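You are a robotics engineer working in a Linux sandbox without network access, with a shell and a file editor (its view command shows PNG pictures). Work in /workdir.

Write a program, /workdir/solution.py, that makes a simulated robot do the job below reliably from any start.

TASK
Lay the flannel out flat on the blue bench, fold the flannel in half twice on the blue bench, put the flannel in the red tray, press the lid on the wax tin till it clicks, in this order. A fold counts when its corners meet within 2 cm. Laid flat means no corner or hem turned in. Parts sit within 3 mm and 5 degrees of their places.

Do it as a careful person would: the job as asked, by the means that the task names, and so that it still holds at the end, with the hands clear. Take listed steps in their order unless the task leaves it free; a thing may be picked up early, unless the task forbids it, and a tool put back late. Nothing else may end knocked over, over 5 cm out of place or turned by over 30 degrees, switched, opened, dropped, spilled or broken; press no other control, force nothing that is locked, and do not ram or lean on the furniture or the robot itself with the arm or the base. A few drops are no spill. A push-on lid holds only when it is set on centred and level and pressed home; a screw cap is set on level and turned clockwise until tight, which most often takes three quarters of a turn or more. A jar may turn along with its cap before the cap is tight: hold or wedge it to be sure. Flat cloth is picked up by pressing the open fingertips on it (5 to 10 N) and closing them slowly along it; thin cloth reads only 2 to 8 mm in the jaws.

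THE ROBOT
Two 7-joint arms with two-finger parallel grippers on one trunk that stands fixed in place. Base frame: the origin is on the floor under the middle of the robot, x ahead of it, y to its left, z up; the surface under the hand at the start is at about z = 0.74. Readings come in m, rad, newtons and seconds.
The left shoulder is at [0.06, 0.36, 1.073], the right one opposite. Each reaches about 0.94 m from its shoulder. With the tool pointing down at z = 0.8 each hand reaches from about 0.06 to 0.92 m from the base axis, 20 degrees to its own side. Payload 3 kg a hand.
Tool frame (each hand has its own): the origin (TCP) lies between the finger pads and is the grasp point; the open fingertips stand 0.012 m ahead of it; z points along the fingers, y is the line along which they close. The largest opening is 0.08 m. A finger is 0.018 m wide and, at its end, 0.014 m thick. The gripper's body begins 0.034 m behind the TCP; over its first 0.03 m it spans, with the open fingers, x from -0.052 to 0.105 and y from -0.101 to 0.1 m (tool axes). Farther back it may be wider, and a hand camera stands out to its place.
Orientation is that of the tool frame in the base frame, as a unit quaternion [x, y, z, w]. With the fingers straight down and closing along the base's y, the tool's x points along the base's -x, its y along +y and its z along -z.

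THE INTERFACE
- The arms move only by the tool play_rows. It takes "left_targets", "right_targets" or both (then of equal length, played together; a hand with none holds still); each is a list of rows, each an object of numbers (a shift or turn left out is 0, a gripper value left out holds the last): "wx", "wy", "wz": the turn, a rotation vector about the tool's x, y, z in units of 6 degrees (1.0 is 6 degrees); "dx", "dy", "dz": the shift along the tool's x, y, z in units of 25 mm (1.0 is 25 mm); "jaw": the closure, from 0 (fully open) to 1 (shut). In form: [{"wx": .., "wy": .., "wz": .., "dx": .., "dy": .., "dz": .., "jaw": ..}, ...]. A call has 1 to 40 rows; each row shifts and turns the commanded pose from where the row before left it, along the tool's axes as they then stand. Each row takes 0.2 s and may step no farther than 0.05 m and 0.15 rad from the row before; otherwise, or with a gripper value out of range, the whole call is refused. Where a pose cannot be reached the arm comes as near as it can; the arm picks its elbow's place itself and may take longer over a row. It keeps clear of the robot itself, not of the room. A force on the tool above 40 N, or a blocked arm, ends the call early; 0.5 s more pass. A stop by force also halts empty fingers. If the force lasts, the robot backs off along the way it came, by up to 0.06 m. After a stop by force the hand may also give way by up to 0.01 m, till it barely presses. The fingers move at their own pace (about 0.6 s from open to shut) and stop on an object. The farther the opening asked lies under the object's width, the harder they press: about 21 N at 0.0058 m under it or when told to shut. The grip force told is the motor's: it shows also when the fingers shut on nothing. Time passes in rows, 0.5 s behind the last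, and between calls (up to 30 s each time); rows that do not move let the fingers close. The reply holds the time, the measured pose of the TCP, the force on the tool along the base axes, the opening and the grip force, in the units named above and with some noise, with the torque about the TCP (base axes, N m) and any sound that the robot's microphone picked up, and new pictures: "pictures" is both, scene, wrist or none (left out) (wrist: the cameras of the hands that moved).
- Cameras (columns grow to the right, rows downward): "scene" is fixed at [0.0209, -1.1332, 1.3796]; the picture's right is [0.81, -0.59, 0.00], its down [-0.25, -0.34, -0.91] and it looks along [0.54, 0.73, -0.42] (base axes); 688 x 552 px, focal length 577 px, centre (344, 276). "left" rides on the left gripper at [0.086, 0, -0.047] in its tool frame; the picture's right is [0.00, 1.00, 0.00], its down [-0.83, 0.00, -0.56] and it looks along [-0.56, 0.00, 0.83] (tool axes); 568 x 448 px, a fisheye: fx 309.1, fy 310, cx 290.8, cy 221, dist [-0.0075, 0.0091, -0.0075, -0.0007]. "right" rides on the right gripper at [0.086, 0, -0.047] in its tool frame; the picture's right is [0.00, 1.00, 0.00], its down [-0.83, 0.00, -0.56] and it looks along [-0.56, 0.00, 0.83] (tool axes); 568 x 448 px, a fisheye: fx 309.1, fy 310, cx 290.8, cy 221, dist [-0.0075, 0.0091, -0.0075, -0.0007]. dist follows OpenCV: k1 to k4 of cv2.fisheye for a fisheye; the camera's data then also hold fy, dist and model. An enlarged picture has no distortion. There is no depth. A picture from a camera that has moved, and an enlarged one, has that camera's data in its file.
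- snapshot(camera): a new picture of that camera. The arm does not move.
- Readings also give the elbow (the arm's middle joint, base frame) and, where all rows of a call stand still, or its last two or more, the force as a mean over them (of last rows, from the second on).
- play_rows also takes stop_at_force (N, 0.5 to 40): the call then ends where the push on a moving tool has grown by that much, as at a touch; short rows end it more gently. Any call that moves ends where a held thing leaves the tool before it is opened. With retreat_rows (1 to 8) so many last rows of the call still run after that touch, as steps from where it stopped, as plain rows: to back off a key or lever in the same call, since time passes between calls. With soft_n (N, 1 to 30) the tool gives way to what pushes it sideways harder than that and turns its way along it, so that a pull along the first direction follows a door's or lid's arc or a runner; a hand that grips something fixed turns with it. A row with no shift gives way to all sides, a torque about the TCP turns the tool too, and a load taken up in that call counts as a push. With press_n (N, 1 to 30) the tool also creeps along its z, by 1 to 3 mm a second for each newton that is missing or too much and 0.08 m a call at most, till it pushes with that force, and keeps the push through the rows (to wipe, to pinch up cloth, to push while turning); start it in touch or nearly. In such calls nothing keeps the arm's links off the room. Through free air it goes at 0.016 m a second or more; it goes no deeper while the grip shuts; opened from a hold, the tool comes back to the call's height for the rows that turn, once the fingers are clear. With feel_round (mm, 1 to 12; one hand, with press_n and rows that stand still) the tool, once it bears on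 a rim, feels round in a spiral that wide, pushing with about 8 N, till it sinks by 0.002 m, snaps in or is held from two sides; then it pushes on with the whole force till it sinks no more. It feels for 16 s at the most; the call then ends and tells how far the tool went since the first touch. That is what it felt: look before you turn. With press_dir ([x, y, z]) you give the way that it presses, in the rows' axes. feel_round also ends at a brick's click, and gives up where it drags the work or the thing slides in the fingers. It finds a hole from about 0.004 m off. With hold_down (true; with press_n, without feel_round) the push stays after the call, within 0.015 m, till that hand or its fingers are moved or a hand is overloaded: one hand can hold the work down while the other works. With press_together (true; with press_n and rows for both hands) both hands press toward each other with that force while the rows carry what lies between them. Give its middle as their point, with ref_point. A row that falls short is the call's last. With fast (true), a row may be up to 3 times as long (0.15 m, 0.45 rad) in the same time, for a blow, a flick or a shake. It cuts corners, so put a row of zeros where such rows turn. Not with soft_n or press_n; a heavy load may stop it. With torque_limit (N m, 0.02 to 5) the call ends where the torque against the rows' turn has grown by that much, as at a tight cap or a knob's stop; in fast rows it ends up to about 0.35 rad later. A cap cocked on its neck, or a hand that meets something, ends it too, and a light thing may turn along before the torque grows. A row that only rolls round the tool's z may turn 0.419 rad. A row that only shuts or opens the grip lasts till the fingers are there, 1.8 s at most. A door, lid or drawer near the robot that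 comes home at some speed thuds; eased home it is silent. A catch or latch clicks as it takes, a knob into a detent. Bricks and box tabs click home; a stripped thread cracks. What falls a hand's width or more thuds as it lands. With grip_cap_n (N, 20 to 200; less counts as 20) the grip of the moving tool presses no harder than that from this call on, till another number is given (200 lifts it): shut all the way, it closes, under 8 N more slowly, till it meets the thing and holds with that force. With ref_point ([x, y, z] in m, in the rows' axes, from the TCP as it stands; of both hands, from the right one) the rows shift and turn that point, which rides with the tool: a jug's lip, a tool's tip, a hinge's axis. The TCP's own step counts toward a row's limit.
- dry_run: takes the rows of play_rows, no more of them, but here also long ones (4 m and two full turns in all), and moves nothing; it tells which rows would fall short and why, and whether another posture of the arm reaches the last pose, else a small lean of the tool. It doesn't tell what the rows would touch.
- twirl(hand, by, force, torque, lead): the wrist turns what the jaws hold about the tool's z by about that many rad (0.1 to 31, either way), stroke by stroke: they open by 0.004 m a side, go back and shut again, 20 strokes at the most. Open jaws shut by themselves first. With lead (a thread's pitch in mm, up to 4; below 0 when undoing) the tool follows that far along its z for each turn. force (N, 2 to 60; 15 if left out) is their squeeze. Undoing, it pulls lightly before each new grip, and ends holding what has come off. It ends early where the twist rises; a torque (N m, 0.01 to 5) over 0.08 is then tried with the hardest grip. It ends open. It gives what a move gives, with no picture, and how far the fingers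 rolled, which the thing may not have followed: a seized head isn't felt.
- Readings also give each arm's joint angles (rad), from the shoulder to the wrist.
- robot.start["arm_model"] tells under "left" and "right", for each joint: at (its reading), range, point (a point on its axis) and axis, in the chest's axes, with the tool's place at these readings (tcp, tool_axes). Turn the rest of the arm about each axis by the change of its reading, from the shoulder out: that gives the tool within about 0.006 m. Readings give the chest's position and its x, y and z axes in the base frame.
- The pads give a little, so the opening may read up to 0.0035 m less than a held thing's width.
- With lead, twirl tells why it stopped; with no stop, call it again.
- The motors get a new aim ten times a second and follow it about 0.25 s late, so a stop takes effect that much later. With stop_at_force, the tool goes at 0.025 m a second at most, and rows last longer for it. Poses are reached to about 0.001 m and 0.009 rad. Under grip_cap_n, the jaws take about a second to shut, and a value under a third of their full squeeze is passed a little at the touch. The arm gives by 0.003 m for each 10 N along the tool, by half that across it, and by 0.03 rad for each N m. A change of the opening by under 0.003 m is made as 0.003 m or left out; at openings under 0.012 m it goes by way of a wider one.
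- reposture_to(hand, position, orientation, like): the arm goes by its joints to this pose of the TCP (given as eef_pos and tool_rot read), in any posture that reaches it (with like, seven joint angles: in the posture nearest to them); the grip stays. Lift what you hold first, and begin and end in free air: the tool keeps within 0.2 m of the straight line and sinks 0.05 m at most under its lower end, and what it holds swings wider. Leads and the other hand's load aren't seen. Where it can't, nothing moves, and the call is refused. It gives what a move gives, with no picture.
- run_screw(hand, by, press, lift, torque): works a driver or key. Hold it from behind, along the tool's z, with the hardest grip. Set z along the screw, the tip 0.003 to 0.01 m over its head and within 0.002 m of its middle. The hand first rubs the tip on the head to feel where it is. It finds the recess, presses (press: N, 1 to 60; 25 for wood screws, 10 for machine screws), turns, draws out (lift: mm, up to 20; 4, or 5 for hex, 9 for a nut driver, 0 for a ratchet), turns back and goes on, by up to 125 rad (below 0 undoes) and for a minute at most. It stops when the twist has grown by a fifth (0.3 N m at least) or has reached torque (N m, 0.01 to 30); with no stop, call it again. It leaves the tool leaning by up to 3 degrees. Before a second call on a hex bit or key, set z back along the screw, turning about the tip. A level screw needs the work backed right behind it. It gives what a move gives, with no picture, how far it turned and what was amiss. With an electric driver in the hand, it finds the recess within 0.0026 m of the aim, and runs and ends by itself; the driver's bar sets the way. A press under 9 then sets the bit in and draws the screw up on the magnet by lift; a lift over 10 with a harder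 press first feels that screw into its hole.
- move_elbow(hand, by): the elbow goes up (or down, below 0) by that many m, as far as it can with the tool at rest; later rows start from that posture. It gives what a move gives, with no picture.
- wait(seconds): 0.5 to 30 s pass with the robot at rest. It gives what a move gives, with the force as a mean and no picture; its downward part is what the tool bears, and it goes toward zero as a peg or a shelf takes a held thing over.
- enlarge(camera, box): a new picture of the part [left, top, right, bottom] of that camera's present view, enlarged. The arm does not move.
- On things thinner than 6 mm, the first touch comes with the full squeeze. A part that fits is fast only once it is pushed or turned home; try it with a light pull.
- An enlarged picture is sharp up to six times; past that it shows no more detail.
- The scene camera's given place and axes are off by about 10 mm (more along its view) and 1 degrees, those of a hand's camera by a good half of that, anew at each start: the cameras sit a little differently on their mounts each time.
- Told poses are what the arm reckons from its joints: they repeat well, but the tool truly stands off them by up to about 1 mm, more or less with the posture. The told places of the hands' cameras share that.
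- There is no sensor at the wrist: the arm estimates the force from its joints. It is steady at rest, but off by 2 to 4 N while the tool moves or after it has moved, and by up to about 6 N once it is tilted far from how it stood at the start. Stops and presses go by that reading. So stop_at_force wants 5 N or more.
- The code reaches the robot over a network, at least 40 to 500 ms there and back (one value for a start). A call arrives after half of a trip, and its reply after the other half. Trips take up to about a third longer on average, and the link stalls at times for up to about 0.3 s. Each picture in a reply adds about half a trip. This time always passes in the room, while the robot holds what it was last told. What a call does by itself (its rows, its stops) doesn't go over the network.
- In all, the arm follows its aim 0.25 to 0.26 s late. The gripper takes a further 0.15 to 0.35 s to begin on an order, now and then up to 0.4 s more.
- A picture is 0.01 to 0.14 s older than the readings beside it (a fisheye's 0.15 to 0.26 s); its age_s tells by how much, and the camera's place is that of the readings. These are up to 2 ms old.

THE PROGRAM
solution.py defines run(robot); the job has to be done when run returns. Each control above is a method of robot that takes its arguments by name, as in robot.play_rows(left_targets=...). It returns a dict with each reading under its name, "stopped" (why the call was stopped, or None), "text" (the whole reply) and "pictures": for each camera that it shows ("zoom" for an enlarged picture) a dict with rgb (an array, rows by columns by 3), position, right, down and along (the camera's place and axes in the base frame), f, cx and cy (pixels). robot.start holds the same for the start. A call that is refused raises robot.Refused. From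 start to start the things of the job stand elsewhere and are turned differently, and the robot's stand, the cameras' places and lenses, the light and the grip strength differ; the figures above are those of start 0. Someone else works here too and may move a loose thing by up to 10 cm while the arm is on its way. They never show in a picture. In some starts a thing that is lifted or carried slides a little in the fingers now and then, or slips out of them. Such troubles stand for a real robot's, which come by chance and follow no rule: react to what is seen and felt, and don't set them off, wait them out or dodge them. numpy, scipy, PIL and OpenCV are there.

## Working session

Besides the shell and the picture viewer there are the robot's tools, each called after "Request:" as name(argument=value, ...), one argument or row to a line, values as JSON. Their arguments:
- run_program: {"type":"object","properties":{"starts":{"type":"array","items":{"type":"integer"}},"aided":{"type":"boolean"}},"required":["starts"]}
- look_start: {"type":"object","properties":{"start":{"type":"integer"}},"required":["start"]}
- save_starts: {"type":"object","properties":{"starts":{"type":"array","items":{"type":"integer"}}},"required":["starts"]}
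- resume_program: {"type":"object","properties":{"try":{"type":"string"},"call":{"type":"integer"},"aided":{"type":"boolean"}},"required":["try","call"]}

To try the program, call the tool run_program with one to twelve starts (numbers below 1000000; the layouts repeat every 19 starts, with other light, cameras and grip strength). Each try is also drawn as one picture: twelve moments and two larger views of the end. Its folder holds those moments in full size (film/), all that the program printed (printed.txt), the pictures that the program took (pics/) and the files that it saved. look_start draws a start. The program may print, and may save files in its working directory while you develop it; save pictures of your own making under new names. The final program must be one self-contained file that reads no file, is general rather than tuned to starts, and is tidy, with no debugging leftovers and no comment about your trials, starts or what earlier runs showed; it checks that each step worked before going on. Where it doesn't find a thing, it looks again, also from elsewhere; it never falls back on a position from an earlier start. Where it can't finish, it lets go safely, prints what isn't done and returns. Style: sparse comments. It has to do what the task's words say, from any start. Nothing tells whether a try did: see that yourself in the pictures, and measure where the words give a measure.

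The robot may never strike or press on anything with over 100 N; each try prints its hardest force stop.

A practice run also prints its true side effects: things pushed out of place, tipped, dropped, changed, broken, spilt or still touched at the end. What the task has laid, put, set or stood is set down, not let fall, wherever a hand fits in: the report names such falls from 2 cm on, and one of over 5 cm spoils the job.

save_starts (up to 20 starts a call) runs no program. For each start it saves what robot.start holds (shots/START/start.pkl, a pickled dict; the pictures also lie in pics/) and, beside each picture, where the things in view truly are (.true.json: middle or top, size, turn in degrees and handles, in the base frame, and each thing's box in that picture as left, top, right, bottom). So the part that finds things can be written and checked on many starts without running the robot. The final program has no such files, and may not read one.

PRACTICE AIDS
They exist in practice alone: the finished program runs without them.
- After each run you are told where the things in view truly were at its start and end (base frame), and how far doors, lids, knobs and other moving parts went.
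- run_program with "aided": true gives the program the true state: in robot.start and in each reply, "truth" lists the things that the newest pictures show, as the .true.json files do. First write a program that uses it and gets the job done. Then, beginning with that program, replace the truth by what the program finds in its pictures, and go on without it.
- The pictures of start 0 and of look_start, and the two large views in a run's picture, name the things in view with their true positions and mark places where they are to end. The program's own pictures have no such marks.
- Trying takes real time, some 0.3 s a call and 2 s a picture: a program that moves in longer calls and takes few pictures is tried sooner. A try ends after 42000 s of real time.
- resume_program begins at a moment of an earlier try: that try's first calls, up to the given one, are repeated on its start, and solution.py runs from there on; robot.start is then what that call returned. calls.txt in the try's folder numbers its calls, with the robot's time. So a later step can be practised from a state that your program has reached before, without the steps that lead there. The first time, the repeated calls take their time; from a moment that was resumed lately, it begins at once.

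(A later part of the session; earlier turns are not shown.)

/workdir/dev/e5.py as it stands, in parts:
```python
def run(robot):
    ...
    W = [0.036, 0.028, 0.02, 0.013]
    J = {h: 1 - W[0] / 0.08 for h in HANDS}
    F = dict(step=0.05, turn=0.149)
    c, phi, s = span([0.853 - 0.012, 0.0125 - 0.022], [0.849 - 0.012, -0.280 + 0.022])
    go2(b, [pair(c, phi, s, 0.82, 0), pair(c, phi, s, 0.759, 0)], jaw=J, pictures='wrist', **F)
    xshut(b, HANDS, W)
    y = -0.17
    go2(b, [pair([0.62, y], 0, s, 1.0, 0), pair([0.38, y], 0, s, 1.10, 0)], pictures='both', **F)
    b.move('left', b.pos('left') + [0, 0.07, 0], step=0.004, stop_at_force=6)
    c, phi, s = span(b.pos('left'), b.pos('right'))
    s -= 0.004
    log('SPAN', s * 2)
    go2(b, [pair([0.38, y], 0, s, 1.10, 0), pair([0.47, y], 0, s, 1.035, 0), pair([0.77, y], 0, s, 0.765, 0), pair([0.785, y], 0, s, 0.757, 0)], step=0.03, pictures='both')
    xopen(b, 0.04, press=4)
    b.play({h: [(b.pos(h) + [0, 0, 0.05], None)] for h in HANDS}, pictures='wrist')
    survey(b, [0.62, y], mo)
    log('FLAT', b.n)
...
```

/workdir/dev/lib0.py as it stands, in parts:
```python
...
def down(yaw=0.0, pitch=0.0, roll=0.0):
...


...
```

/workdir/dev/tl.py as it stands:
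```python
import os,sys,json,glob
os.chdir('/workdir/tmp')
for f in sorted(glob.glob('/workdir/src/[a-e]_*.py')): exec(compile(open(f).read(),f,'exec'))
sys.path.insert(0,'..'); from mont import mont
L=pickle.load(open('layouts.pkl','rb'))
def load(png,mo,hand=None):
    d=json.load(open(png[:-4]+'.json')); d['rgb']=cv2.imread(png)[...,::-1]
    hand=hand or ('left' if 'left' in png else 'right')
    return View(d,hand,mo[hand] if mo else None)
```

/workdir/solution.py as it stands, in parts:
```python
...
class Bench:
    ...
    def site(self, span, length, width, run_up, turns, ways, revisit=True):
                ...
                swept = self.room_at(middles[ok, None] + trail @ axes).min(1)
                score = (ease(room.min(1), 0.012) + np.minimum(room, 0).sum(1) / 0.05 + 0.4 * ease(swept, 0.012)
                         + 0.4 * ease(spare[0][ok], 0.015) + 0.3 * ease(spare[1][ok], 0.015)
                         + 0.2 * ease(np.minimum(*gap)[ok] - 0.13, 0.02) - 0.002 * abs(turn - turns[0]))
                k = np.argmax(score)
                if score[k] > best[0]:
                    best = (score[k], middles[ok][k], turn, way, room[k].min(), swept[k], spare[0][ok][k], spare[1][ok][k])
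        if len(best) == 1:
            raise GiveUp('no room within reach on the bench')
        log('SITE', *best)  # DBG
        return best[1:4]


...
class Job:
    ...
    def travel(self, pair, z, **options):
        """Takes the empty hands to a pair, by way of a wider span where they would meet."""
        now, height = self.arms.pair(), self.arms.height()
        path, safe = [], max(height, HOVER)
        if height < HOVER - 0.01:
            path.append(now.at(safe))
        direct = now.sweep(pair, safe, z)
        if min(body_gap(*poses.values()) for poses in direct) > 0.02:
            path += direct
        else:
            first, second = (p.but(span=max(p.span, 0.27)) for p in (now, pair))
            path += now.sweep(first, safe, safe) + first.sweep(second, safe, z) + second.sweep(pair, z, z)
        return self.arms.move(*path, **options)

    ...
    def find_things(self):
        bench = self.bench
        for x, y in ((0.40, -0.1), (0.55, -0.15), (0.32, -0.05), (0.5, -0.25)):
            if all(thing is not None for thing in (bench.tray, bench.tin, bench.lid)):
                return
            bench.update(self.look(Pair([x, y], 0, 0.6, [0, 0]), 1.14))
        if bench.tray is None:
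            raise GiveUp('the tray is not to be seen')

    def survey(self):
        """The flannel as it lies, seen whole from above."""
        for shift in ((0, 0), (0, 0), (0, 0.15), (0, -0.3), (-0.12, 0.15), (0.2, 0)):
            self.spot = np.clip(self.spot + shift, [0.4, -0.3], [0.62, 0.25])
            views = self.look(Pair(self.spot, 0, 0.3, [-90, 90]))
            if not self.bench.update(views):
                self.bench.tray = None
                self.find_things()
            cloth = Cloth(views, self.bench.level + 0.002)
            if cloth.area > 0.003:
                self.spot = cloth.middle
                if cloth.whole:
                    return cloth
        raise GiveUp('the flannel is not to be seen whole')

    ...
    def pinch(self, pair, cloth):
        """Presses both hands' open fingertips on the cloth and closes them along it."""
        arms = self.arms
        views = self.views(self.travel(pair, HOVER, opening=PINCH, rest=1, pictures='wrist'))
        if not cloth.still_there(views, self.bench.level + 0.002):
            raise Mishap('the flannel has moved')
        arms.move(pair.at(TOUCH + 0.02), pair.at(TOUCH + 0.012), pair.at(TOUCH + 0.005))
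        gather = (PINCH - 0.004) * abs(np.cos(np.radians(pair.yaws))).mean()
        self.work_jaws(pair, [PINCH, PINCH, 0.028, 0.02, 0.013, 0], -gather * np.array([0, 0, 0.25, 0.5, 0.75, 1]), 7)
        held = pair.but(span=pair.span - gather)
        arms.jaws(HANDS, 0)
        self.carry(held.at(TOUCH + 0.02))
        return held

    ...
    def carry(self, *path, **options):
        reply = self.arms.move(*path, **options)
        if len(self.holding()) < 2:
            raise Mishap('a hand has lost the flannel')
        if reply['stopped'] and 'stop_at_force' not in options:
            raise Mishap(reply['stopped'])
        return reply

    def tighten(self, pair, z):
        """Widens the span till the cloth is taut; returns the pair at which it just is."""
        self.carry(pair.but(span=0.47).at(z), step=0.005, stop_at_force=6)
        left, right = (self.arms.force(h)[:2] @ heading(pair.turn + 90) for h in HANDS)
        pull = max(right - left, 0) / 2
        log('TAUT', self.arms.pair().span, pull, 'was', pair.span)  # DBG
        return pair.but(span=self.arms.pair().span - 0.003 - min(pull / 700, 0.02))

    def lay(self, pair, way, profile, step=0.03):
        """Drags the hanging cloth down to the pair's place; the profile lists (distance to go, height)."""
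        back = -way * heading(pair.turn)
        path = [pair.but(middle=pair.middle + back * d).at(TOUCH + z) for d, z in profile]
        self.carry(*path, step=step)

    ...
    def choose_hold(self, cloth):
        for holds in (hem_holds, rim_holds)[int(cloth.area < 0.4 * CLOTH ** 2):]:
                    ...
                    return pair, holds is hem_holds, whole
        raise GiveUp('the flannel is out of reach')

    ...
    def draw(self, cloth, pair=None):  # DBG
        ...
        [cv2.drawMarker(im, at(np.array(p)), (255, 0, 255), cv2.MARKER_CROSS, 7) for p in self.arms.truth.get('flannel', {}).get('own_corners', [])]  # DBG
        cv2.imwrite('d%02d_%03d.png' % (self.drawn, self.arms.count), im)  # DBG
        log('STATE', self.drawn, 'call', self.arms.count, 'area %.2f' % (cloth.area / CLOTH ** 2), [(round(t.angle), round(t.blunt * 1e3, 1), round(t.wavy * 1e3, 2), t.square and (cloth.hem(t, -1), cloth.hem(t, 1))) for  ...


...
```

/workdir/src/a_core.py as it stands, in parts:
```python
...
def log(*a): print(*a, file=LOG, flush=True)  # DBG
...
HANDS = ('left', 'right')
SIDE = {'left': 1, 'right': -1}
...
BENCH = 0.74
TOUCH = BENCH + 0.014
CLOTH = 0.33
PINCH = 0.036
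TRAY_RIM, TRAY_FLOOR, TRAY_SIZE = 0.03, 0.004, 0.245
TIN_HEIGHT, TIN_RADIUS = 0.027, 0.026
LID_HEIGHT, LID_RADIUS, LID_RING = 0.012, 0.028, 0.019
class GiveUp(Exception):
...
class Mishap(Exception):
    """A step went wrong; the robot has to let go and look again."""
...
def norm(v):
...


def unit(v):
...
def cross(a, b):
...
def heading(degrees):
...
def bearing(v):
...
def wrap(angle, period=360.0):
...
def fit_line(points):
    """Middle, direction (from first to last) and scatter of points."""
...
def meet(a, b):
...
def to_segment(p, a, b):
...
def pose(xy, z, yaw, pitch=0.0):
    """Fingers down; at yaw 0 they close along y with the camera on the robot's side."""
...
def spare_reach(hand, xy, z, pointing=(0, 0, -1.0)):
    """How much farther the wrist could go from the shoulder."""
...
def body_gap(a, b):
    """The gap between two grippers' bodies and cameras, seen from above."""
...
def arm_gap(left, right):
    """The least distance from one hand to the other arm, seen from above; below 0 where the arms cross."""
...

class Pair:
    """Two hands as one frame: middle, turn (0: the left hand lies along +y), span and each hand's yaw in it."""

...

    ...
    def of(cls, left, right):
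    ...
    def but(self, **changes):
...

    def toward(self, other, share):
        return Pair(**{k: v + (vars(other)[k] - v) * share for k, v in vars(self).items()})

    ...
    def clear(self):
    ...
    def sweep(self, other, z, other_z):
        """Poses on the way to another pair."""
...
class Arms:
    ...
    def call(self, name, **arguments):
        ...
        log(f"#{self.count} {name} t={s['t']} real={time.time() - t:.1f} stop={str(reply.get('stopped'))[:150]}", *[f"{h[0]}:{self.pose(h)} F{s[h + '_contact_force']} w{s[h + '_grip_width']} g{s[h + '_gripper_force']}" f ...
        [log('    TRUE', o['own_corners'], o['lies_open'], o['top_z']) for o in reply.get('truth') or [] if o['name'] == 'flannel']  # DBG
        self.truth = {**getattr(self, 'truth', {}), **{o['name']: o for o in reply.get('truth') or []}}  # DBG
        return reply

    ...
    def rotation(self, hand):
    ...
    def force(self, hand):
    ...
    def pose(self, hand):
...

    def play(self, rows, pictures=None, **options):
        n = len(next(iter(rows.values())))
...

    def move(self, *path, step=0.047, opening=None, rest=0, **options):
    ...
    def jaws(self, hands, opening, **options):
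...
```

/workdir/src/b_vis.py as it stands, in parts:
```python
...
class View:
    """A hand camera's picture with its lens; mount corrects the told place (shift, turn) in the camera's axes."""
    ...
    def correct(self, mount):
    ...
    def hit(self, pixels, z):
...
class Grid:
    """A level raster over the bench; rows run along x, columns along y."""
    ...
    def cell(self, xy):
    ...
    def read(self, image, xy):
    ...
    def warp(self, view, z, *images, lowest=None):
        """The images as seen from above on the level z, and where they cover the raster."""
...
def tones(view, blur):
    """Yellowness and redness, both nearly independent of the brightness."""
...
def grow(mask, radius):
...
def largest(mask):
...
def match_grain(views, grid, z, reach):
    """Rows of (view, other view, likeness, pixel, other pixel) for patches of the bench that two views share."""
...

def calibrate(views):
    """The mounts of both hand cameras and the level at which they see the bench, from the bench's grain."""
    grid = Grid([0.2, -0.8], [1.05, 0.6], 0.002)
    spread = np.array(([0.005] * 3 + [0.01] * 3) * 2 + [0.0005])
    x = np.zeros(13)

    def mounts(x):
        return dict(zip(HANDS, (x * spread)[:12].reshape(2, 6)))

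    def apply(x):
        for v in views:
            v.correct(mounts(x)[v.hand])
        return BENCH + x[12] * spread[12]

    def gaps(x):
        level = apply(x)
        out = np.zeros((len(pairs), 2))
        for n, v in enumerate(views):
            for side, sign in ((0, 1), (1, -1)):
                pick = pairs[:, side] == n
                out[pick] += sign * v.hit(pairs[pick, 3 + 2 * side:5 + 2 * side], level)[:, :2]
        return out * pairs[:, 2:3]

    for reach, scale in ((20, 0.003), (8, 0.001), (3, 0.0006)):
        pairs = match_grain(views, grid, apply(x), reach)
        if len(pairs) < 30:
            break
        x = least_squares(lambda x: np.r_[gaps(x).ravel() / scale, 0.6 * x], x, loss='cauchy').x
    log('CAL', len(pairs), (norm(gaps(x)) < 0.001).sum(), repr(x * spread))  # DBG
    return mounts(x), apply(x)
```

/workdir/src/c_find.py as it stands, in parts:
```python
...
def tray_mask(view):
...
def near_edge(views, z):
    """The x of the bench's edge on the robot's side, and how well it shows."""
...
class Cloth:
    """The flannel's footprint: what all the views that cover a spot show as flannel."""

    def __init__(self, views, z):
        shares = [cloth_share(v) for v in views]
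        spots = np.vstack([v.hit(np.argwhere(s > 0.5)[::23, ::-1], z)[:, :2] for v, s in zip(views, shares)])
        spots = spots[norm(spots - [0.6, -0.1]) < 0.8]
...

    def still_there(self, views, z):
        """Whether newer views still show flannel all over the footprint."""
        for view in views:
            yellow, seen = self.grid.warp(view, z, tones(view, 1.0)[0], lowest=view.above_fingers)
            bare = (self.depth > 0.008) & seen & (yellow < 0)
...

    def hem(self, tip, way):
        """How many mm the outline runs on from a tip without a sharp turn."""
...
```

View /workdir/tmp/m.png

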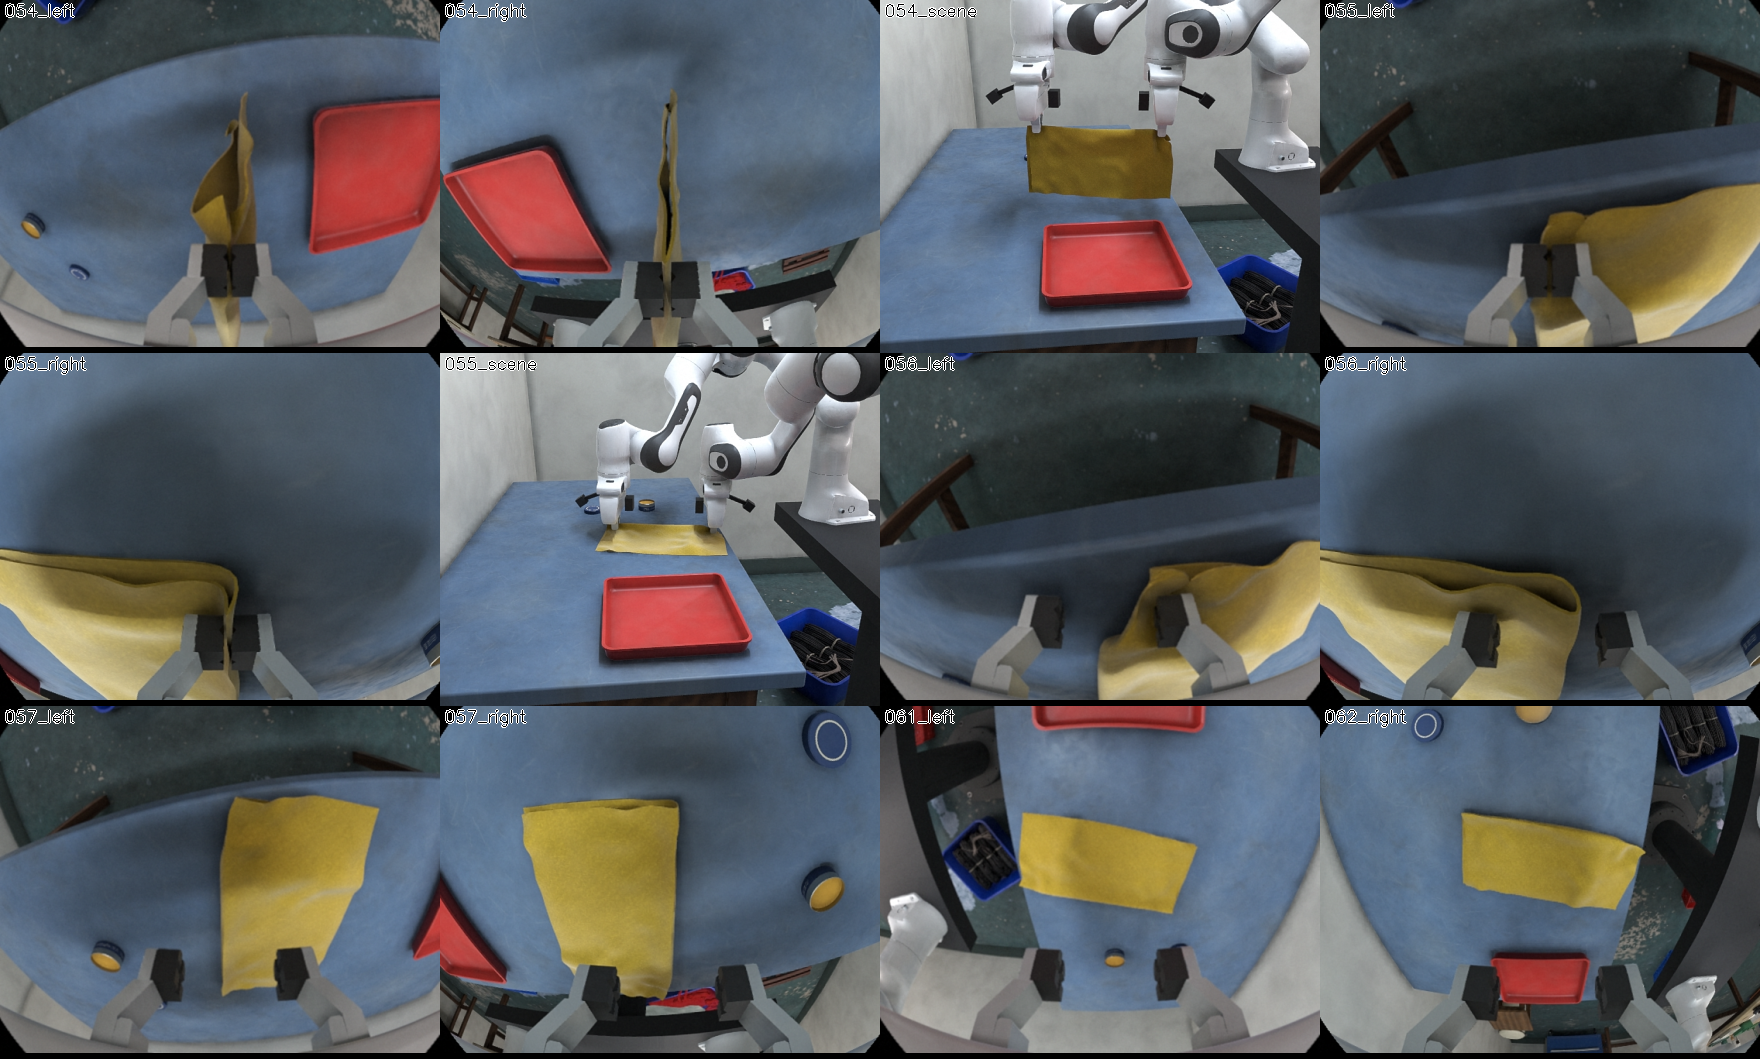

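```bash
cd /workdir; cp -r src tmp/src_v1
python3 - <<'E'
import re
p='/workdir/src/a_core.py'; s=open(p).read()
s=s.replace("PINCH = 0.036\n","PINCH, GATHER = 0.05, 0.024\n")
s=s.replace("""        [log('    TRUE', o['own_corners'], o['lies_open'], o['top_z']) for o in reply.get('truth') or [] if o['name'] == 'flannel']  # DBG
""","""        [log('    TRUE', o['own_corners'], o['lies_open'], o['top_z']) for o in reply.get('truth') or [] if o['name'] == 'flannel' and reply['pictures']]  # DBG
        [log('    TEXT', l[:300]) for l in reply['text'].splitlines() if any(w in l for w in ('sound', 'click', 'thud', 'heard', 'felt', 'short', 'slid'))]  # DBG
""")
open(p,'w').write(s)

p='/workdir/src/b_vis.py'; s=open(p).read()
a=s.index('def calibrate(views):')
s=s[:a]+'''def calibrate(views):
    """The mounts of both hand cameras, from how their views of the bench's grain fit together."""
    grid = Grid([0.2, -0.8], [1.05, 0.6], 0.002)
    spread = np.array(([0.005] * 3 + [0.01] * 3) * 2)
    x = np.zeros(12)

    def mount(x):
        mounts = dict(zip(HANDS, (x * spread).reshape(2, 6)))
        for v in views:
            v.correct(mounts[v.hand])
        return mounts

    def gaps(x):
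        mount(x)
        out = np.zeros((len(pairs), 2))
        for n, v in enumerate(views):
            for side, sign in ((0, 1), (1, -1)):
                pick = pairs[:, side] == n
                out[pick] += sign * v.hit(pairs[pick, 3 + 2 * side:5 + 2 * side], BENCH)[:, :2]
        return out * pairs[:, 2:3]

    for reach, scale in ((20, 0.003), (8, 0.001), (3, 0.0006)):
        mount(x)
        pairs = match_grain(views, grid, BENCH, reach)
        if len(pairs) < 30:
            break
        x = least_squares(lambda x: np.r_[gaps(x).ravel() / scale, 0.6 * x], x, loss='cauchy').x
    log('CAL', len(pairs), (norm(gaps(x)) < 0.001).sum(), repr(x * spread))  # DBG
    return mount(x)
'''
open(p,'w').write(s)

p='/workdir/src/c_find.py'; s=open(p).read()
s=s.replace('''    def __init__(self, views, z):
        shares =''','''    def __init__(self, views, z):
        self.z = z
        shares =''')
s=s.replace('''    def still_there(self, views, z):''','''    def still_there(self, views):''').replace("self.grid.warp(view, z, tones(view, 1.0)[0], lowest","self.grid.warp(view, self.z, tones(view, 1.0)[0], lowest")
s+='''
    def under(self, p):
        """How far inside the outline both open fingertips come down."""
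        return self.grid.read(self.depth, fingertips(p)).min()

    def quad(self):
        """The corners of the four straight sides that fit the outline best, and how far it strays from them."""
        box = cv2.boxPoints(cv2.minAreaRect((self.line * 1000).astype(np.float32))).astype(float) / 1000
        corners = box if cross(box[1] - box[0], box[2] - box[1]) > 0 else box[::-1]
        for _ in range(2):
            away = np.array([to_segment(self.line, a, b) for a, b in zip(corners, np.roll(corners, -1, 0))])
            plain = norm(self.line[:, None] - corners).min(1) > 0.012
            sides = [self.line[plain & (away.argmin(0) == k)] for k in range(4)]
            if min(map(len, sides)) < 20:
                return corners, 1.0
            lines = [fit_line(side) for side in sides]
            corners = np.array([meet(lines[k - 1], lines[k]) for k in range(4)])
        away = np.array([to_segment(self.line, a, b) for a, b in zip(corners, np.roll(corners, -1, 0))])
        return corners, away.min(0).max()


def fingertips(p):
    return p[:2] + np.outer([-1, 1], (PINCH / 2 + 0.006) * heading(p[3] + 90))
'''
open(p,'w').write(s)
E
cat > src/d_plan.py <<'E'


# ---------------------------------------------------------------- planning

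ALONG = ((0, 0), (-180, 0), (0, 180), (-180, 180))
ACROSS = ((-90, 90),)
FROM_HEM, FROM_SIDE = 0.012, 0.039


class Bench:
    """What is known of the bench: its near edge and where the tray, the tin and the lid stand."""

    grid = Grid([0.2, -0.78], [1.02, 0.52], 0.002)

    def __init__(self, edge):
        self.edge = edge
        self.tray = self.tin = self.lid = None

    def update(self, views):
        """Takes in new views; returns whether they bear out the tray's place."""
        small = Grid([self.edge, -0.75], [0.92, 0.15], 0.002)
        for name, spot, height, least in (('lid', spot_lid, LID_HEIGHT, 0.06), ('tin', spot_tin, TIN_HEIGHT, 0.2)):
            place, score = max((spot(v, small, BENCH + height) for v in views), key=lambda found: found[1])
            if score > least:
                setattr(self, name, place)
        reds = []
        for view in views:
            red, seen = self.grid.warp(view, BENCH + TRAY_RIM, tray_mask(view), lowest=view.above_fingers)
            red = largest((red > 0.5) & seen & (self.grid.xy[..., 0] > self.edge))
            reds.append(red)
            if red.sum() > 3000 and not (grow(red, 2) & ~seen).any():
                middle, size, angle = cv2.minAreaRect(np.argwhere(red)[:, ::-1].astype(np.float32))
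                if max(abs(np.array(size) * self.grid.step - TRAY_SIZE)) < 0.02:
                    self.tray = (self.grid.at(middle), wrap(-angle, 90))
        if self.tray is None:
            return False
        return (reds[0] & (self.map_room() > 0.02)).sum() < 150

    def map_room(self):
        """Maps the room for cloth on the bench, and for fingers, which also fit into the tray."""
        to_tray = self.to_tray(self.grid.xy)
        small = [norm(self.grid.xy - p) - LID_RADIUS for p in (self.tin, self.lid) if p is not None]
        self.room = np.minimum.reduce([to_tray] + small)
        self.finger_room = np.minimum.reduce([np.abs(to_tray + 0.007) - 0.007, self.grid.xy[..., 0] - self.edge + 0.005] + small)
        return to_tray

    def to_tray(self, xy):
        middle, turn = self.tray
        d = np.abs((xy - middle) @ heading(np.array([turn, turn + 90])).T) - TRAY_SIZE / 2
        return norm(np.maximum(d, 0)) + np.minimum(d.max(-1), 0)

    def fingers_fit(self, p):
        tips = p[:2] + np.outer(np.linspace(-1, 1, 5), (PINCH / 2 + 0.008) * heading(p[3] + 90))
        return self.grid.read(self.finger_room, tips).min() > 0.014

    def site(self, pair, size, turns, ways, then):
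        """Where to let go of a piece that is dragged along way * heading(turn), as (pair, way), or None.

        size is how far the piece trails behind the hands and how wide it is; then are the two
        spots (behind the hands, to their left) that are likely to be pinched next.
        """
        length, width = size
        middles = Grid([self.edge, -0.45], [0.84, 0.12], 0.006).xy.reshape(-1, 2)
        across = np.linspace(-width / 2, width / 2, 10)
        piece = np.array([(u, v) for u in np.linspace(0.012 - length, 0.012, 10) for v in across])
        trail = np.array([(-length - u, v) for u in (0.025, 0.05) for v in across])
        fingers = []
        for hand, yaw in zip(HANDS, pair.yaws):
            outward = SIDE[hand] * (pair.span / 2 + slack(yaw) * np.array([0, 1]))
            fingers += [(u, v) + t * heading(yaw + 90) for u in (0, -0.025) for v in outward for t in (-0.034, 0, 0.034)]
        best, best_score = None, -np.inf
        for turn in turns:
            for way in ways:
                axes = np.array([way * heading(turn), heading(turn + 90)])
                later = sorted(np.array(then) * [-1, 1] @ axes, key=lambda p: -p[1])
                spare, gap = [], []
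                for left, right in (np.outer([1, -1], pair.span / 2 * axes[1]), later):
                    left, right = middles + left, middles + right
                    spare.append(np.minimum(spare_reach('left', left, TOUCH), spare_reach('right', right, TOUCH)))
                    gap.append(arm_gap(left, right) - np.minimum(0.145, norm(left - right) - 0.006))
                ok = np.flatnonzero((spare[0] > 0.002) & (gap[0] > 0))
                spots = middles[ok, None] + np.array(fingers) @ axes
                ok = ok[np.minimum(self.grid.read(self.room, spots), spots[..., 0] - self.edge + 0.012).min(1) > 0.014]
                if not len(ok):
                    continue
                spots = middles[ok, None] + piece @ axes
                room = np.minimum(self.grid.read(self.room, spots), spots[..., 0] - self.edge - 0.008)
                swept = self.grid.read(self.room, middles[ok, None] + trail @ axes).min(1)
                score = (ease(room.min(1), 0.012) + np.minimum(room, 0).sum(1) / 0.05 + 0.4 * ease(swept, 0.012)
                         + 0.3 * ease(spare[0][ok], 0.015) + 0.3 * ease(spare[1][ok], 0.015)
                         + 0.2 * ease(gap[0][ok], 0.01) + 0.4 * ease(gap[1][ok], 0.004) - 0.002 * abs(abs(turn) - turns[0]))
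                k = np.argmax(score)
                if score[k] > best_score:
                    best, best_score = (pair.but(middle=middles[ok[k]], turn=turn), way), score[k]
                    told = (score[k], middles[ok[k]], turn, way, pair.span, 'room', room[k].min(), swept[k], 'spare', spare[0][ok[k]], spare[1][ok[k]], 'gap', gap[0][ok[k]], gap[1][ok[k]])  # DBG
        log('SITE', *[a if isinstance(a, str) else np.round(a, 3) for a in (told if best else [])])  # DBG
        return best

    def fitting(self, cloth, a, b, yaw_choices):
        """The pair that pinches at a and b, if the arms can."""
        for left, right in sorted(((a, b), (b, a)), key=lambda ends: ends[1][1]):
            if min(spare_reach('left', left, TOUCH), spare_reach('right', right, TOUCH)) < 0.001:
                continue
            for yaws in yaw_choices:
                pair = Pair.of(np.r_[left, 0, 0], np.r_[right, 0, 0]).but(yaws=yaws)
                poses = pair.at(0).values()
                if min(map(cloth.under, poses)) > 0.005 and all(map(self.fingers_fit, poses)):
                    if pair.clear() and pair.gathered().clear():
                        return pair
        return None


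def ease(margin, scale):
    """Rises with a margin and levels off at 0 once there is plenty of it."""
    x = margin / scale
    return np.where(x > 0, -np.exp(-np.abs(x)), x - 1)


def hem_holds(cloth):
    """Pinches on a hem that runs from a clean corner, as (merit, spot, other spot)."""
    n = len(cloth.line)
    for tip in (t for t in cloth.tips if t.square):
        for way in (-1, 1):
            run = cloth.hem(tip, way)
            corner = tip.point + tip.arms[way] * FROM_SIDE + tip.arms[-way] * FROM_HEM
            for end in cloth.tips:
                length = (end.index - tip.index) * way % n
                if end.square and length < run + 15 and abs(length / 1000 - CLOTH) < 0.03:
                    merit = 1.0 - 200 * (tip.wavy + end.wavy) + min(run, 330) / 1000
                    yield merit, corner, end.point + end.arms[-way] * FROM_SIDE + end.arms[way] * FROM_HEM
            for length in range(min(run, 330) - 40, 170, -10):
                k = (tip.index + way * length) % n
                inward = heading(bearing(cloth.along[k]) + 90)
                yield length / 1000 + min(cloth.hem(tip, -way), 100) / 2000, corner, cloth.line[k] + inward * FROM_HEM


def rim_spots(cloth):
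    """Spots just inside the outline, each with a bonus where it lies at a corner."""
    ends = [(t.index, 0.08 if t.square else 0.02) for t in cloth.tips] + [(k, 0) for k in range(0, len(cloth.line), 30)]
    for depth in (0.014, 0.024):
        inside = cloth.grid.xy[abs(cloth.depth - depth) < 0.001]
        for k, bonus in ends if len(inside) else ():
            away = norm(inside - cloth.line[k])
            if away.min() < 0.055:
                yield inside[np.argmin(away)], bonus - depth


def rim_holds(cloth):
    """Pinches well apart on the rim, best at corners."""
    spots = list(rim_spots(cloth))
    for i, (a, bonus) in enumerate(spots):
        for b, other in spots[:i]:
            if 0.14 < norm(a - b) < 0.36:
                yield 0.3 * min(norm(a - b), 0.28) + bonus + other, a, b


def folded(cloth, folds):
    """The footprint's corners, a long side first, if it is that of the flannel laid flat and folded so many times."""
    corners, stray = cloth.quad()
    sides = norm(np.roll(corners, -1, 0) - corners)
    first = int(sides[1::2].sum() > sides[::2].sum())
    corners, sides = np.roll(corners, -first, 0), np.roll(sides, -first)
    blunt = max(norm(cloth.line - c).min() for c in corners)
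    off = sides - CLOTH * np.tile([(1, 1), (1, 0.5), (0.5, 0.5)][folds], 2)
    skew = abs(norm(corners[0] - corners[2]) - norm(corners[1] - corners[3]))
    log('SHAPE', folds, 'off', off, 'stray %.4f blunt %.4f skew %.4f area %.3f' % (stray, blunt, skew, cloth.area / CLOTH ** 2), corners.round(3).tolist())  # DBG
    fine = -0.016 < off.min() and off.max() < 0.012 and stray < 0.01 and skew < 0.025 and blunt < (0.008, 0.012, 0.012)[folds]
    return corners if fine else None
E
python3 - <<'E'
p='/workdir/src/a_core.py'; s=open(p).read()
s=s.replace('''class Pair:
''','''def slack(yaw):
    """How much cloth a pinch at this yaw draws from the other hand's side."""
    return GATHER * abs(np.cos(np.radians(yaw)))


class Pair:
''')
s=s.replace('''    def toward(self''','''    def gathered(self):
        return self.but(span=self.span - slack(self.yaws).sum())

    def toward(self''')
open(p,'w').write(s)
E
cat > src/e_job.py <<'E'


# ---------------------------------------------------------------- looking round

LOOK = 1.08
HOVER = 0.84


class Cell:
    """The robot at its bench: moves the empty hands about and keeps track of what stands where."""

    def __init__(self, robot):
        self.arms = Arms(robot)
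        self.mounts = dict.fromkeys(HANDS)
        self.bench = None
        self.spot = np.array([0.55, -0.11])

    def views(self, reply):
        return [View(reply['pictures'][h], h, self.mounts[h]) for h in HANDS if h in reply['pictures']]

    def travel(self, pair, z, **options):
        """Takes the empty hands to a pair, by way of a wider span where they would meet."""
        now, height = self.arms.pair(), self.arms.height()
        path, safe = [], max(height, HOVER)
        if min(self.arms.place(h)[2] for h in HANDS) < HOVER - 0.01:
            path.append(now.at(safe))
        direct = now.sweep(pair, safe, z)
        if min(body_gap(*poses.values()) for poses in direct) > 0.02:
            path += direct
        else:
            first, second = (p.but(span=max(p.span, 0.27)) for p in (now, pair))
            path += now.sweep(first, safe, safe) + first.sweep(second, safe, z) + second.sweep(pair, z, z)
        return self.arms.move(*path, **options)

    def look(self, pair, z=LOOK):
        return self.views(self.travel(pair, z, rest=1, opening=PINCH, pictures='wrist'))

    def begin(self):
        views = self.views(self.arms.state)
        views += self.look(Pair([0.40, -0.1], 0, 0.56, [0, 0]), 1.12)
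        views += self.look(Pair(self.spot, 0, 0.3, [-90, 90]))
        self.mounts = calibrate(views)
        self.bench = Bench(near_edge(views[2:], BENCH)[0] + 0.008)
        self.bench.update(views)
        self.find_things()
        log('BENCH', self.bench.edge, self.bench.tray, self.bench.tin, self.bench.lid)  # DBG
        pickle.dump((self.mounts, BENCH, self.bench.edge, self.bench.tray, self.bench.tin, self.bench.lid), open('cal.pkl', 'wb'))  # DBG

    def find_things(self):
        bench = self.bench
        for x, y in ((0.40, -0.1), (0.55, -0.15), (0.32, -0.05), (0.5, -0.25)):
            if all(thing is not None for thing in (bench.tray, bench.tin, bench.lid)):
                return
            bench.update(self.look(Pair([x, y], 0, 0.6, [0, 0]), 1.14))
        if bench.tray is None:
            raise GiveUp('the tray is not to be seen')

    def survey(self, thickness=0.002):
        """The flannel as it lies, seen whole from above."""
        for shift in ((0, 0), (0, 0), (0, 0.15), (0, -0.3), (-0.12, 0.15), (0.2, 0)):
            self.spot = np.clip(self.spot + shift, [0.4, -0.3], [0.62, 0.25])
            views = self.look(Pair(self.spot, 0, 0.3, [-90, 90]))
            if not self.bench.update(views):
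                self.bench.tray = None
                self.find_things()
            cloth = Cloth(views, BENCH + thickness)
            if cloth.area > 0.003:
                self.spot = cloth.middle
                if cloth.whole:
                    return cloth
        raise GiveUp('the flannel is not to be seen whole')


# ---------------------------------------------------------------- the flannel

LOOSE, FLAT, HALF, QUARTER, STOWED = range(-1, 4)


class Flannel:
    def __init__(self, cell):
        self.cell, self.arms, self.bench = cell, cell.arms, cell.bench
        self.stage = LOOSE
        self.last_held = None
        self.missed = []
        self.stuck = False

    # Handling

    def press(self, hands, force, shifts=None):
        """Presses the fingertips down and slides each hand by its shift."""
        rows = {h: [dict(dx=0.0)] * 5 for h in hands}
        self.arms.play(rows, press_n=force)
        if shifts:
            self.slide(shifts, force)

    def slide(self, shifts, force):
        if max(map(norm, shifts.values())) > 0.002:
            steps = {h: self.arms.rotation(h).inv().apply([*shift, 0]) / 0.025 / 4 for h, shift in shifts.items()}
            self.arms.play({h: [dict(dx=float(d[0]), dy=float(d[1]))] * 4 for h, d in steps.items()}, press_n=force)

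    def outward(self, pair):
        return {h: SIDE[h] * slack(yaw) * heading(pair.turn + 90) for h, yaw in zip(HANDS, pair.yaws)}

    def pinch(self, pair, cloth, hands=HANDS):
        """Presses the open fingertips on the cloth and closes them along it."""
        arms = self.arms
        if not cloth.still_there(self.cell.look(pair, HOVER)):
            raise Mishap('the flannel has moved')
        spots = {h: pair.at(0)[h][:2] for h in hands}
        reply = arms.move(*({h: pair.at(TOUCH + z)[h] for h in hands} for z in (0.04, 0.02, 0.011)))
        if not reply['stopped']:
            self.press(hands, 7)
        if reply['stopped'] or max(arms.place(h)[2] for h in hands) > TOUCH + 0.018:
            self.missed += spots.values()
            raise Mishap('something is in the way of the fingers')
        if len(hands) == 2:
            self.slide({h: -shift for h, shift in self.outward(pair).items()}, 7)
            pair = pair.gathered()
        arms.jaws(hands, 0, grip_cap_n=30)
        arms.move({h: pair.at(TOUCH + 0.025)[h] for h in hands})
        empty = [h for h in hands if h not in self.holding()]
        if empty:
            self.missed += [spots[h] for h in empty]
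            raise Mishap('a pinch has missed')
        return pair

    def holding(self):
        return [h for h in HANDS if 0.0012 < self.arms.width(h) < 0.03]

    def carry(self, *path, **options):
        reply = self.arms.move(*path, **options)
        if len(self.holding()) < 2:
            raise Mishap('a hand has lost the flannel')
        if reply['stopped'] and 'stop_at_force' not in options:
            raise Mishap(reply['stopped'])
        return reply

    def tighten(self, pair, z):
        """Widens the span till the cloth is taut; returns the pair at which it just is."""
        self.carry(pair.but(span=0.45).at(z), step=0.005, stop_at_force=6)
        left, right = (self.arms.force(h)[:2] @ heading(pair.turn + 90) for h in HANDS)
        pull = max(right - left, 0) / 2
        log('TAUT', self.arms.pair().span, pull, 'was', pair.span)  # DBG
        return pair.but(span=self.arms.pair().span - 0.003 - min(pull / 700, 0.02))

    def lay(self, pair, way, profile, step):
        """Drags the hanging cloth down to the pair's place; the profile lists (distance to go, height)."""
        first, *rest = (pair.but(middle=pair.middle - way * heading(pair.turn) * d) for d, _ in profile)
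        heights = [TOUCH + z for _, z in profile]
        self.carry(*self.arms.pair().sweep(first, self.arms.height(), heights[0]), rest=2, pictures='both')
        self.carry(*(p.at(z) for p, z in zip(rest, heights[1:])), step=step)
        self.cell.spot = pair.middle - way * heading(pair.turn) * profile[0][1] / 2

    def smooth_out(self, shifts):
        """Lets go with the fingertips pressed down, which spreads the pinched ridges again."""
        self.press(HANDS, 5)
        self.arms.jaws(HANDS, PINCH)
        self.slide(shifts, 5)

    def set_down(self):
        """Lays what the hands still hold on a free part of the bench."""
        arms, held = self.arms, self.holding()
        now = arms.pair()

        def poses(pair, z):
            return {h: pair.at(z if h in held else max(z, HOVER))[h] for h in HANDS}

        if held and min(arms.place(h)[2] for h in held) < TOUCH + 0.04:
            arms.move({h: np.r_[arms.place(h)[:2], TOUCH + 0.015, arms.pose(h)[3], 0] for h in held})
        elif held:
            span = min(max(now.span, 0.14 if body_gap(*now.but(span=0.14).at(0).values()) > 0.025 else 0.24), 0.28)
            site = self.bench.site(now.but(span=span), (0.3, 0.28), [0], [1], [(0.15, 0.1), (0.15, -0.1)])
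            if not site:
                raise GiveUp('no room within reach on the bench')
            self.cell.spot = site[0].middle - [0.15, 0]
            end = site[0].middle - [0.04 * (2 - len(held)), np.mean([SIDE[h] for h in held]) * span / 2]
            high = TOUCH + 0.45
            top, low, last = (site[0].but(middle=end - [d, 0]) for d in (0.27, 0.02, 0))
            arms.move(now.at(high), *now.sweep(top, high, high), rest=1)
            arms.move(poses(low, TOUCH + 0.04), poses(last, TOUCH + 0.018), step=0.035)
            self.last_held = None
        if min(map(arms.width, HANDS)) < PINCH - 0.005:
            arms.jaws(HANDS, PINCH)

    # Spreading

    def fresh(self, spot):
        return all(norm(spot - miss) > 0.018 for miss in self.missed[-6:])

    def choose_hold(self, cloth):
        """The best pair to pinch with and whether it lies on a hem."""
        for holds in (hem_holds, rim_holds)[int(cloth.area < 0.4 * CLOTH ** 2):]:
            for merit, a, b in sorted(holds(cloth), key=lambda hold: -hold[0]):
                # The edge that was held last may be a fold; the one that hung free is a hem.
                again = self.last_held is not None and max(to_segment(p, *self.last_held) for p in (a, b)) < 0.06
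                if again or not (self.fresh(a) and self.fresh(b)):
                    continue
                pair = self.bench.fitting(cloth, a, b, ALONG + ACROSS if holds is hem_holds else ACROSS + ALONG)
                if pair:
                    log('HOLD', holds.__name__, merit, a, b, vars(pair))  # DBG
                    return pair, holds is hem_holds
        return None, False

    def shake_out(self, cloth):
        """Lifts the flannel with one hand, so that it falls open, and lays it down anew."""
        sharp = [t.point for t in sorted(cloth.tips, key=lambda t: t.angle)][:1] or [cloth.middle]
        spots = [spot for spot, _ in rim_spots(cloth)] + [cloth.middle]
        for spot in sorted(filter(self.fresh, spots), key=lambda spot: norm(spot - sharp[0])):
            for hand in sorted(HANDS, key=lambda h: -spare_reach(h, spot, TOUCH)):
                for yaw in (0, -30, 30, -60, 60, 90 * -SIDE[hand]):
                    pair = Pair(spot - [0, SIDE[hand] * 0.14], 0, 0.28, [yaw if h == hand else -90 * SIDE[h] for h in HANDS])
                    p = pair.at(0)[hand]
                    if spare_reach(hand, spot, TOUCH) > 0 and cloth.under(p) > 0.005 and self.bench.fingers_fit(p) and pair.clear():
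                        self.draw(cloth, pair)  # DBG
                        self.pinch(pair, cloth, [hand])
                        self.arms.move(pair.at(TOUCH + 0.2))
                        self.stuck = False
                        return self.set_down()
        raise GiveUp('the flannel is out of reach')

    def spread(self, cloth):
        """Lifts the flannel with both hands, pulls it taut and lays it out behind them."""
        pair, on_hem = (None, False) if self.stuck else self.choose_hold(cloth)
        if pair is None:
            return self.shake_out(cloth)
        self.draw(cloth, pair)  # DBG
        way = -int(np.sign((cloth.middle - pair.middle) @ heading(pair.turn))) if on_hem else 1
        pair = self.pinch(pair, cloth)
        high = TOUCH + 0.37
        lifted = pair.but(middle=(pair.middle + cloth.middle) / 2)
        level = pair.but(middle=[0.55, -0.12], turn=0)
        self.carry(lifted.at(TOUCH + 0.22), *lifted.sweep(level, TOUCH + 0.3, high))
        pair = self.tighten(level, high)
        trailing = [(CLOTH - 0.024, s * 0.13) for s in (1, -1)]
        for span in np.arange(pair.span, 0.1, -0.03):
            site = self.bench.site(pair.but(span=span), (CLOTH, CLOTH), [0, 4, -4, 8, -8, 13, -13, 19, -19], [way], trailing)
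            if site:
                break
        else:
            raise Mishap('no room to spread the flannel')
        pair = site[0]
        self.lay(pair, way, [(0.40, 0.335), (0.30, 0.285), (0.16, 0.145), (0.025, 0.018), (0, 0.009)], 0.03)
        if on_hem:
            self.smooth_out(self.outward(pair))
        else:
            self.arms.jaws(HANDS, PINCH)
        self.last_held = [p[:2] for p in pair.at(0).values()]
        self.missed = []
        return on_hem

    # Folding

    def fold(self, cloth, corners):
        """Lifts the piece by its middle line, so that both halves hang together, and lays it down."""
        first = self.stage == FLAT
        middles = (corners + np.roll(corners, -1, 0)) / 2
        lines = sorted([middles[::2], middles[1::2]][:1 + first], key=lambda line: abs(line[0, 0] - line[1, 0]))
        half = CLOTH / 2
        for a, b in lines:
            inward = unit(b - a) * FROM_HEM
            pair = self.bench.fitting(cloth, a + inward, b - inward, ACROSS)
            if pair is None:
                continue
            if first:
                site = self.bench.site(pair, (half, CLOTH), [70, 78, 62, 86, -70, -78, -62], [1, -1], [(0, 0), (half - 2 * FROM_HEM, 0)])
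            else:
                site = self.bench.site(pair, (half, half), [0, -10, 10, -20, 20, -30, 30], [-1], [(0.03, s * pair.span / 2) for s in (1, -1)])
            if site:
                break
        else:
            self.stage = LOOSE
            return self.spread(cloth)
        end, way = site
        # The half that comes to lie on top takes the inner bend, so it is given less.
        pair = pair.but(middle=pair.middle - way * heading(pair.turn) * (0.003 if first else 0.005))
        self.draw(cloth, pair)  # DBG
        self.pinch(pair, cloth)
        self.carry(pair.at(TOUCH + 0.21), step=0.035)
        self.lay(end, way, [(0.215, 0.185), (0.19, 0.15), (0.14, 0.11), (0.015, 0.016), (0, 0.009)], 0.02)
        self.arms.jaws(HANDS, 0.04)
        self.last_held = None

    def stow(self, cloth, corners):
        """Carries the folded flannel into the tray by the edge nearest the robot."""
        self.bench.update(self.cell.look(Pair(self.bench.tray[0] - [0.1, 0.2], 0, 0.4, [0, 0]), 1.1))
        tray, tray_turn = self.bench.tray
        k = np.argmin((corners + np.roll(corners, -1, 0))[:, 0])
        a, b, c, d = np.roll(corners, -k, 0)
        along = unit(b - a) * FROM_HEM
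        pair = self.bench.fitting(cloth, a + along + unit(d - a) * FROM_SIDE, b - along + unit(c - b) * FROM_SIDE, ACROSS)
        if pair is None:
            raise GiveUp('the folded flannel is out of reach')
        self.draw(cloth, pair)  # DBG
        self.pinch(pair, cloth)
        self.carry(pair.but(middle=pair.middle + heading(pair.turn) * 0.05).at(TOUCH + 0.18), step=0.03)
        end = pair.but(middle=tray - heading(tray_turn) * (CLOTH / 4 - FROM_SIDE - GATHER), turn=tray_turn)
        self.lay(end, -1, [(0.125, 0.16), (0.12, 0.125), (0.10, 0.095), (0.012, 0.026), (0, 0.018)], 0.015)
        self.smooth_out(dict.fromkeys(HANDS, -GATHER * heading(tray_turn)))
        self.cell.spot = tray

    def assess(self, cloth):
        """How far the flannel has come, and its corners."""
        in_tray = self.bench.to_tray(cloth.line).max() < -0.005
        for stage in sorted({FLAT, max(self.stage, FLAT), self.stage + 1}, reverse=True):
            corners = folded(cloth, min(stage, QUARTER))
            if corners is not None and in_tray == (stage == STOWED):
                return stage, corners
        return LOOSE, None

    def do(self):
        on_hem = False
        for _ in range(MOST):
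            cloth = self.cell.survey(0.002 * max(1, self.stage + 2))
            before = self.stage
            self.stage, corners = self.assess(cloth)
            log('STAGE', self.stage, 'call', self.arms.count, 'area %.2f' % (cloth.area / CLOTH ** 2))  # DBG
            if self.stage == STOWED:
                self.draw(cloth)  # DBG
                return
            # Where the hem that was held came up double, or a fold is off, the layers have to be parted.
            self.stuck |= self.stage == LOOSE and (on_hem or before > LOOSE) and cloth.area < 0.62 * CLOTH ** 2
            if self.stuck and before > LOOSE: break  # DBG
            on_hem = False
            try:
                if self.stage == LOOSE:
                    on_hem = self.spread(cloth)
                elif self.stage == QUARTER:
                    self.stow(cloth, corners)
                else:
                    self.fold(cloth, corners)
            except Mishap as mishap:
                log('MISHAP', mishap)  # DBG
                self.set_down()
        self.draw(self.cell.survey())  # DBG
        raise GiveUp('the flannel would not come right')

    def draw(self, cloth, pair=None):  # DBG
        self.drawn = getattr(self, 'drawn', 0) + 1  # DBG
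        g = Grid([0.25, -0.48 + 0.17 * (self.stage == STOWED)], [0.9, 0.25 + 0.17 * (self.stage == STOWED)], 0.0013)  # DBG
        v = cloth.views[0]  # DBG
        im = g.warp(v, cloth.z, v.rgb)[0][..., ::-1].copy()  # DBG
        at = lambda p: tuple(int(round(a)) for a in g.cell(p))  # DBG
        [cv2.circle(im, at(p), 0, (0, 0, 0)) for p in cloth.line[::4]]  # DBG
        [cv2.putText(im, '%d' % t.angle, at(t.point), 0, 0.45, (0, 255, 0) if t.square else (255, 255, 255)) for t in cloth.tips]  # DBG
        [cv2.line(im, *map(at, fingertips(p)), (0, 0, 255) if h == 'right' else (255, 0, 0), 2) for h, p in (pair.at(0).items() if pair else [])]  # DBG
        [cv2.drawMarker(im, at(np.array(p)), (255, 0, 255), cv2.MARKER_CROSS, 7) for p in self.arms.truth.get('flannel', {}).get('own_corners', [])]  # DBG
        cv2.imwrite('d%02d_%03d.png' % (self.drawn, self.arms.count), im)  # DBG
        log('STATE', self.drawn, 'call', self.arms.count, 'area %.2f' % (cloth.area / CLOTH ** 2), [(round(t.angle), round(t.blunt * 1e3, 1), round(t.wavy * 1e3, 2), t.square and (cloth.hem(t, -1), cloth.hem(t, 1))) for t in cloth.tips])  # DBG
E
cat dev/fake.py; ls runs/007_start3/pics | head -12; cat runs/009_start3/printed.txt | tail -20; python3 - <<'E'
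import pickle
s=pickle.load(open('/workdir/shots/3/start.pkl','rb')); print(s.keys()); print(s['text'][:1500] if 'text' in s else '')
E
```

```text
"""Dry check of the program's logic against a kinematic stand-in that replays stored pictures."""
exec(open('/workdir/dev/tl.py').read())
def log(*a): print(*a)
for s in (1,3,5,6,7,8):
    r=f'../runs/004_start{s}'
    mo,z=pickle.load(open(r+'/cal.pkl','rb'))
    b=Bench(z); T=L[s]; b.edge=T['blue bench']['top'][0]-.3375
    l=sorted(glob.glob(r+'/pics/*left.png')); rr=sorted(glob.glob(r+'/pics/*right.png'))
    print(b.update([load(l[1],mo),load(rr[1],mo)]),b.tray,b.tin,b.lid)
    for k in (2,-1):
        vs=[load(l[k],mo),load(rr[k],mo)]
        t=time.process_time()
        print(b.update(vs))
        c=Cloth(vs,z+0.002)
        j=Job.__new__(Job); j.bench=b; j.arms=type('A',(),dict(truth={},count=s*10+k))
        flat_corners(c)
        p,_,_=j.choose_hold(c); print(c.whole,time.process_time()-t); j.draw(c,p)
cv2.imwrite('m.png',mont(sorted(glob.glob('d01_*.png')),4,430))
000_left.json
000_left.png
000_right.json
000_right.png
000_scene.json
000_scene.png
001_left.json
001_left.png
001_right.json
001_right.png
002_left.json
002_left.png
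dict_keys(['stopped', 'text', 't', 'left_eef_pos', 'left_tool_rot', 'left_contact_force', 'left_ft_torque', 'left_grip_width', 'left_gripper_force', 'left_joint angles', 'left_elbow', 'right_eef_pos', 'right_tool_rot', 'right_contact_force', 'right_ft_torque', 'right_grip_width', 'right_gripper_force', 'right_joint angles', 'right_elbow', 'chest position', 'chest axes', 'pictures', 'arm_model'])
t: 0.0
left_eef_pos: [0.4813, 0.0634, 1.0037]
left_tool_rot: [-0.001, 1.0, 0.0, 0.0]
left_contact_force: [0.0, 0.0, 0.0]
left_ft_torque: [0.0, 0.0, 0.0]
left_grip_width: 0.08
left_gripper_force: 0.0
left_joint angles: [0.456, -0.016, 0.157, 2.272, 0.003, 0.883, 0.613]
left_elbow: [0.1229, 0.315, 1.39]
right_eef_pos: [0.2846, -0.7144, 0.9927]
right_tool_rot: [0.0, 1.0, 0.0, 0.0]
right_contact_force: [0.0, 0.0, 0.0]
right_ft_torque: [0.0, 0.0, 0.0]
right_grip_width: 0.08
right_gripper_force: 0.0
right_joint angles: [-1.026, -0.276, 0.019, 2.592, 0.009, 0.826, -1.012]
right_elbow: [0.0581, -0.3532, 1.4]
chest position: [0.0001, -0.0, 1.073]
chest axes: [[1.0, 0.0004, 0.0], [-0.0004, 1.0, 0.0], [0.0, 0.0, 1.0]]
```

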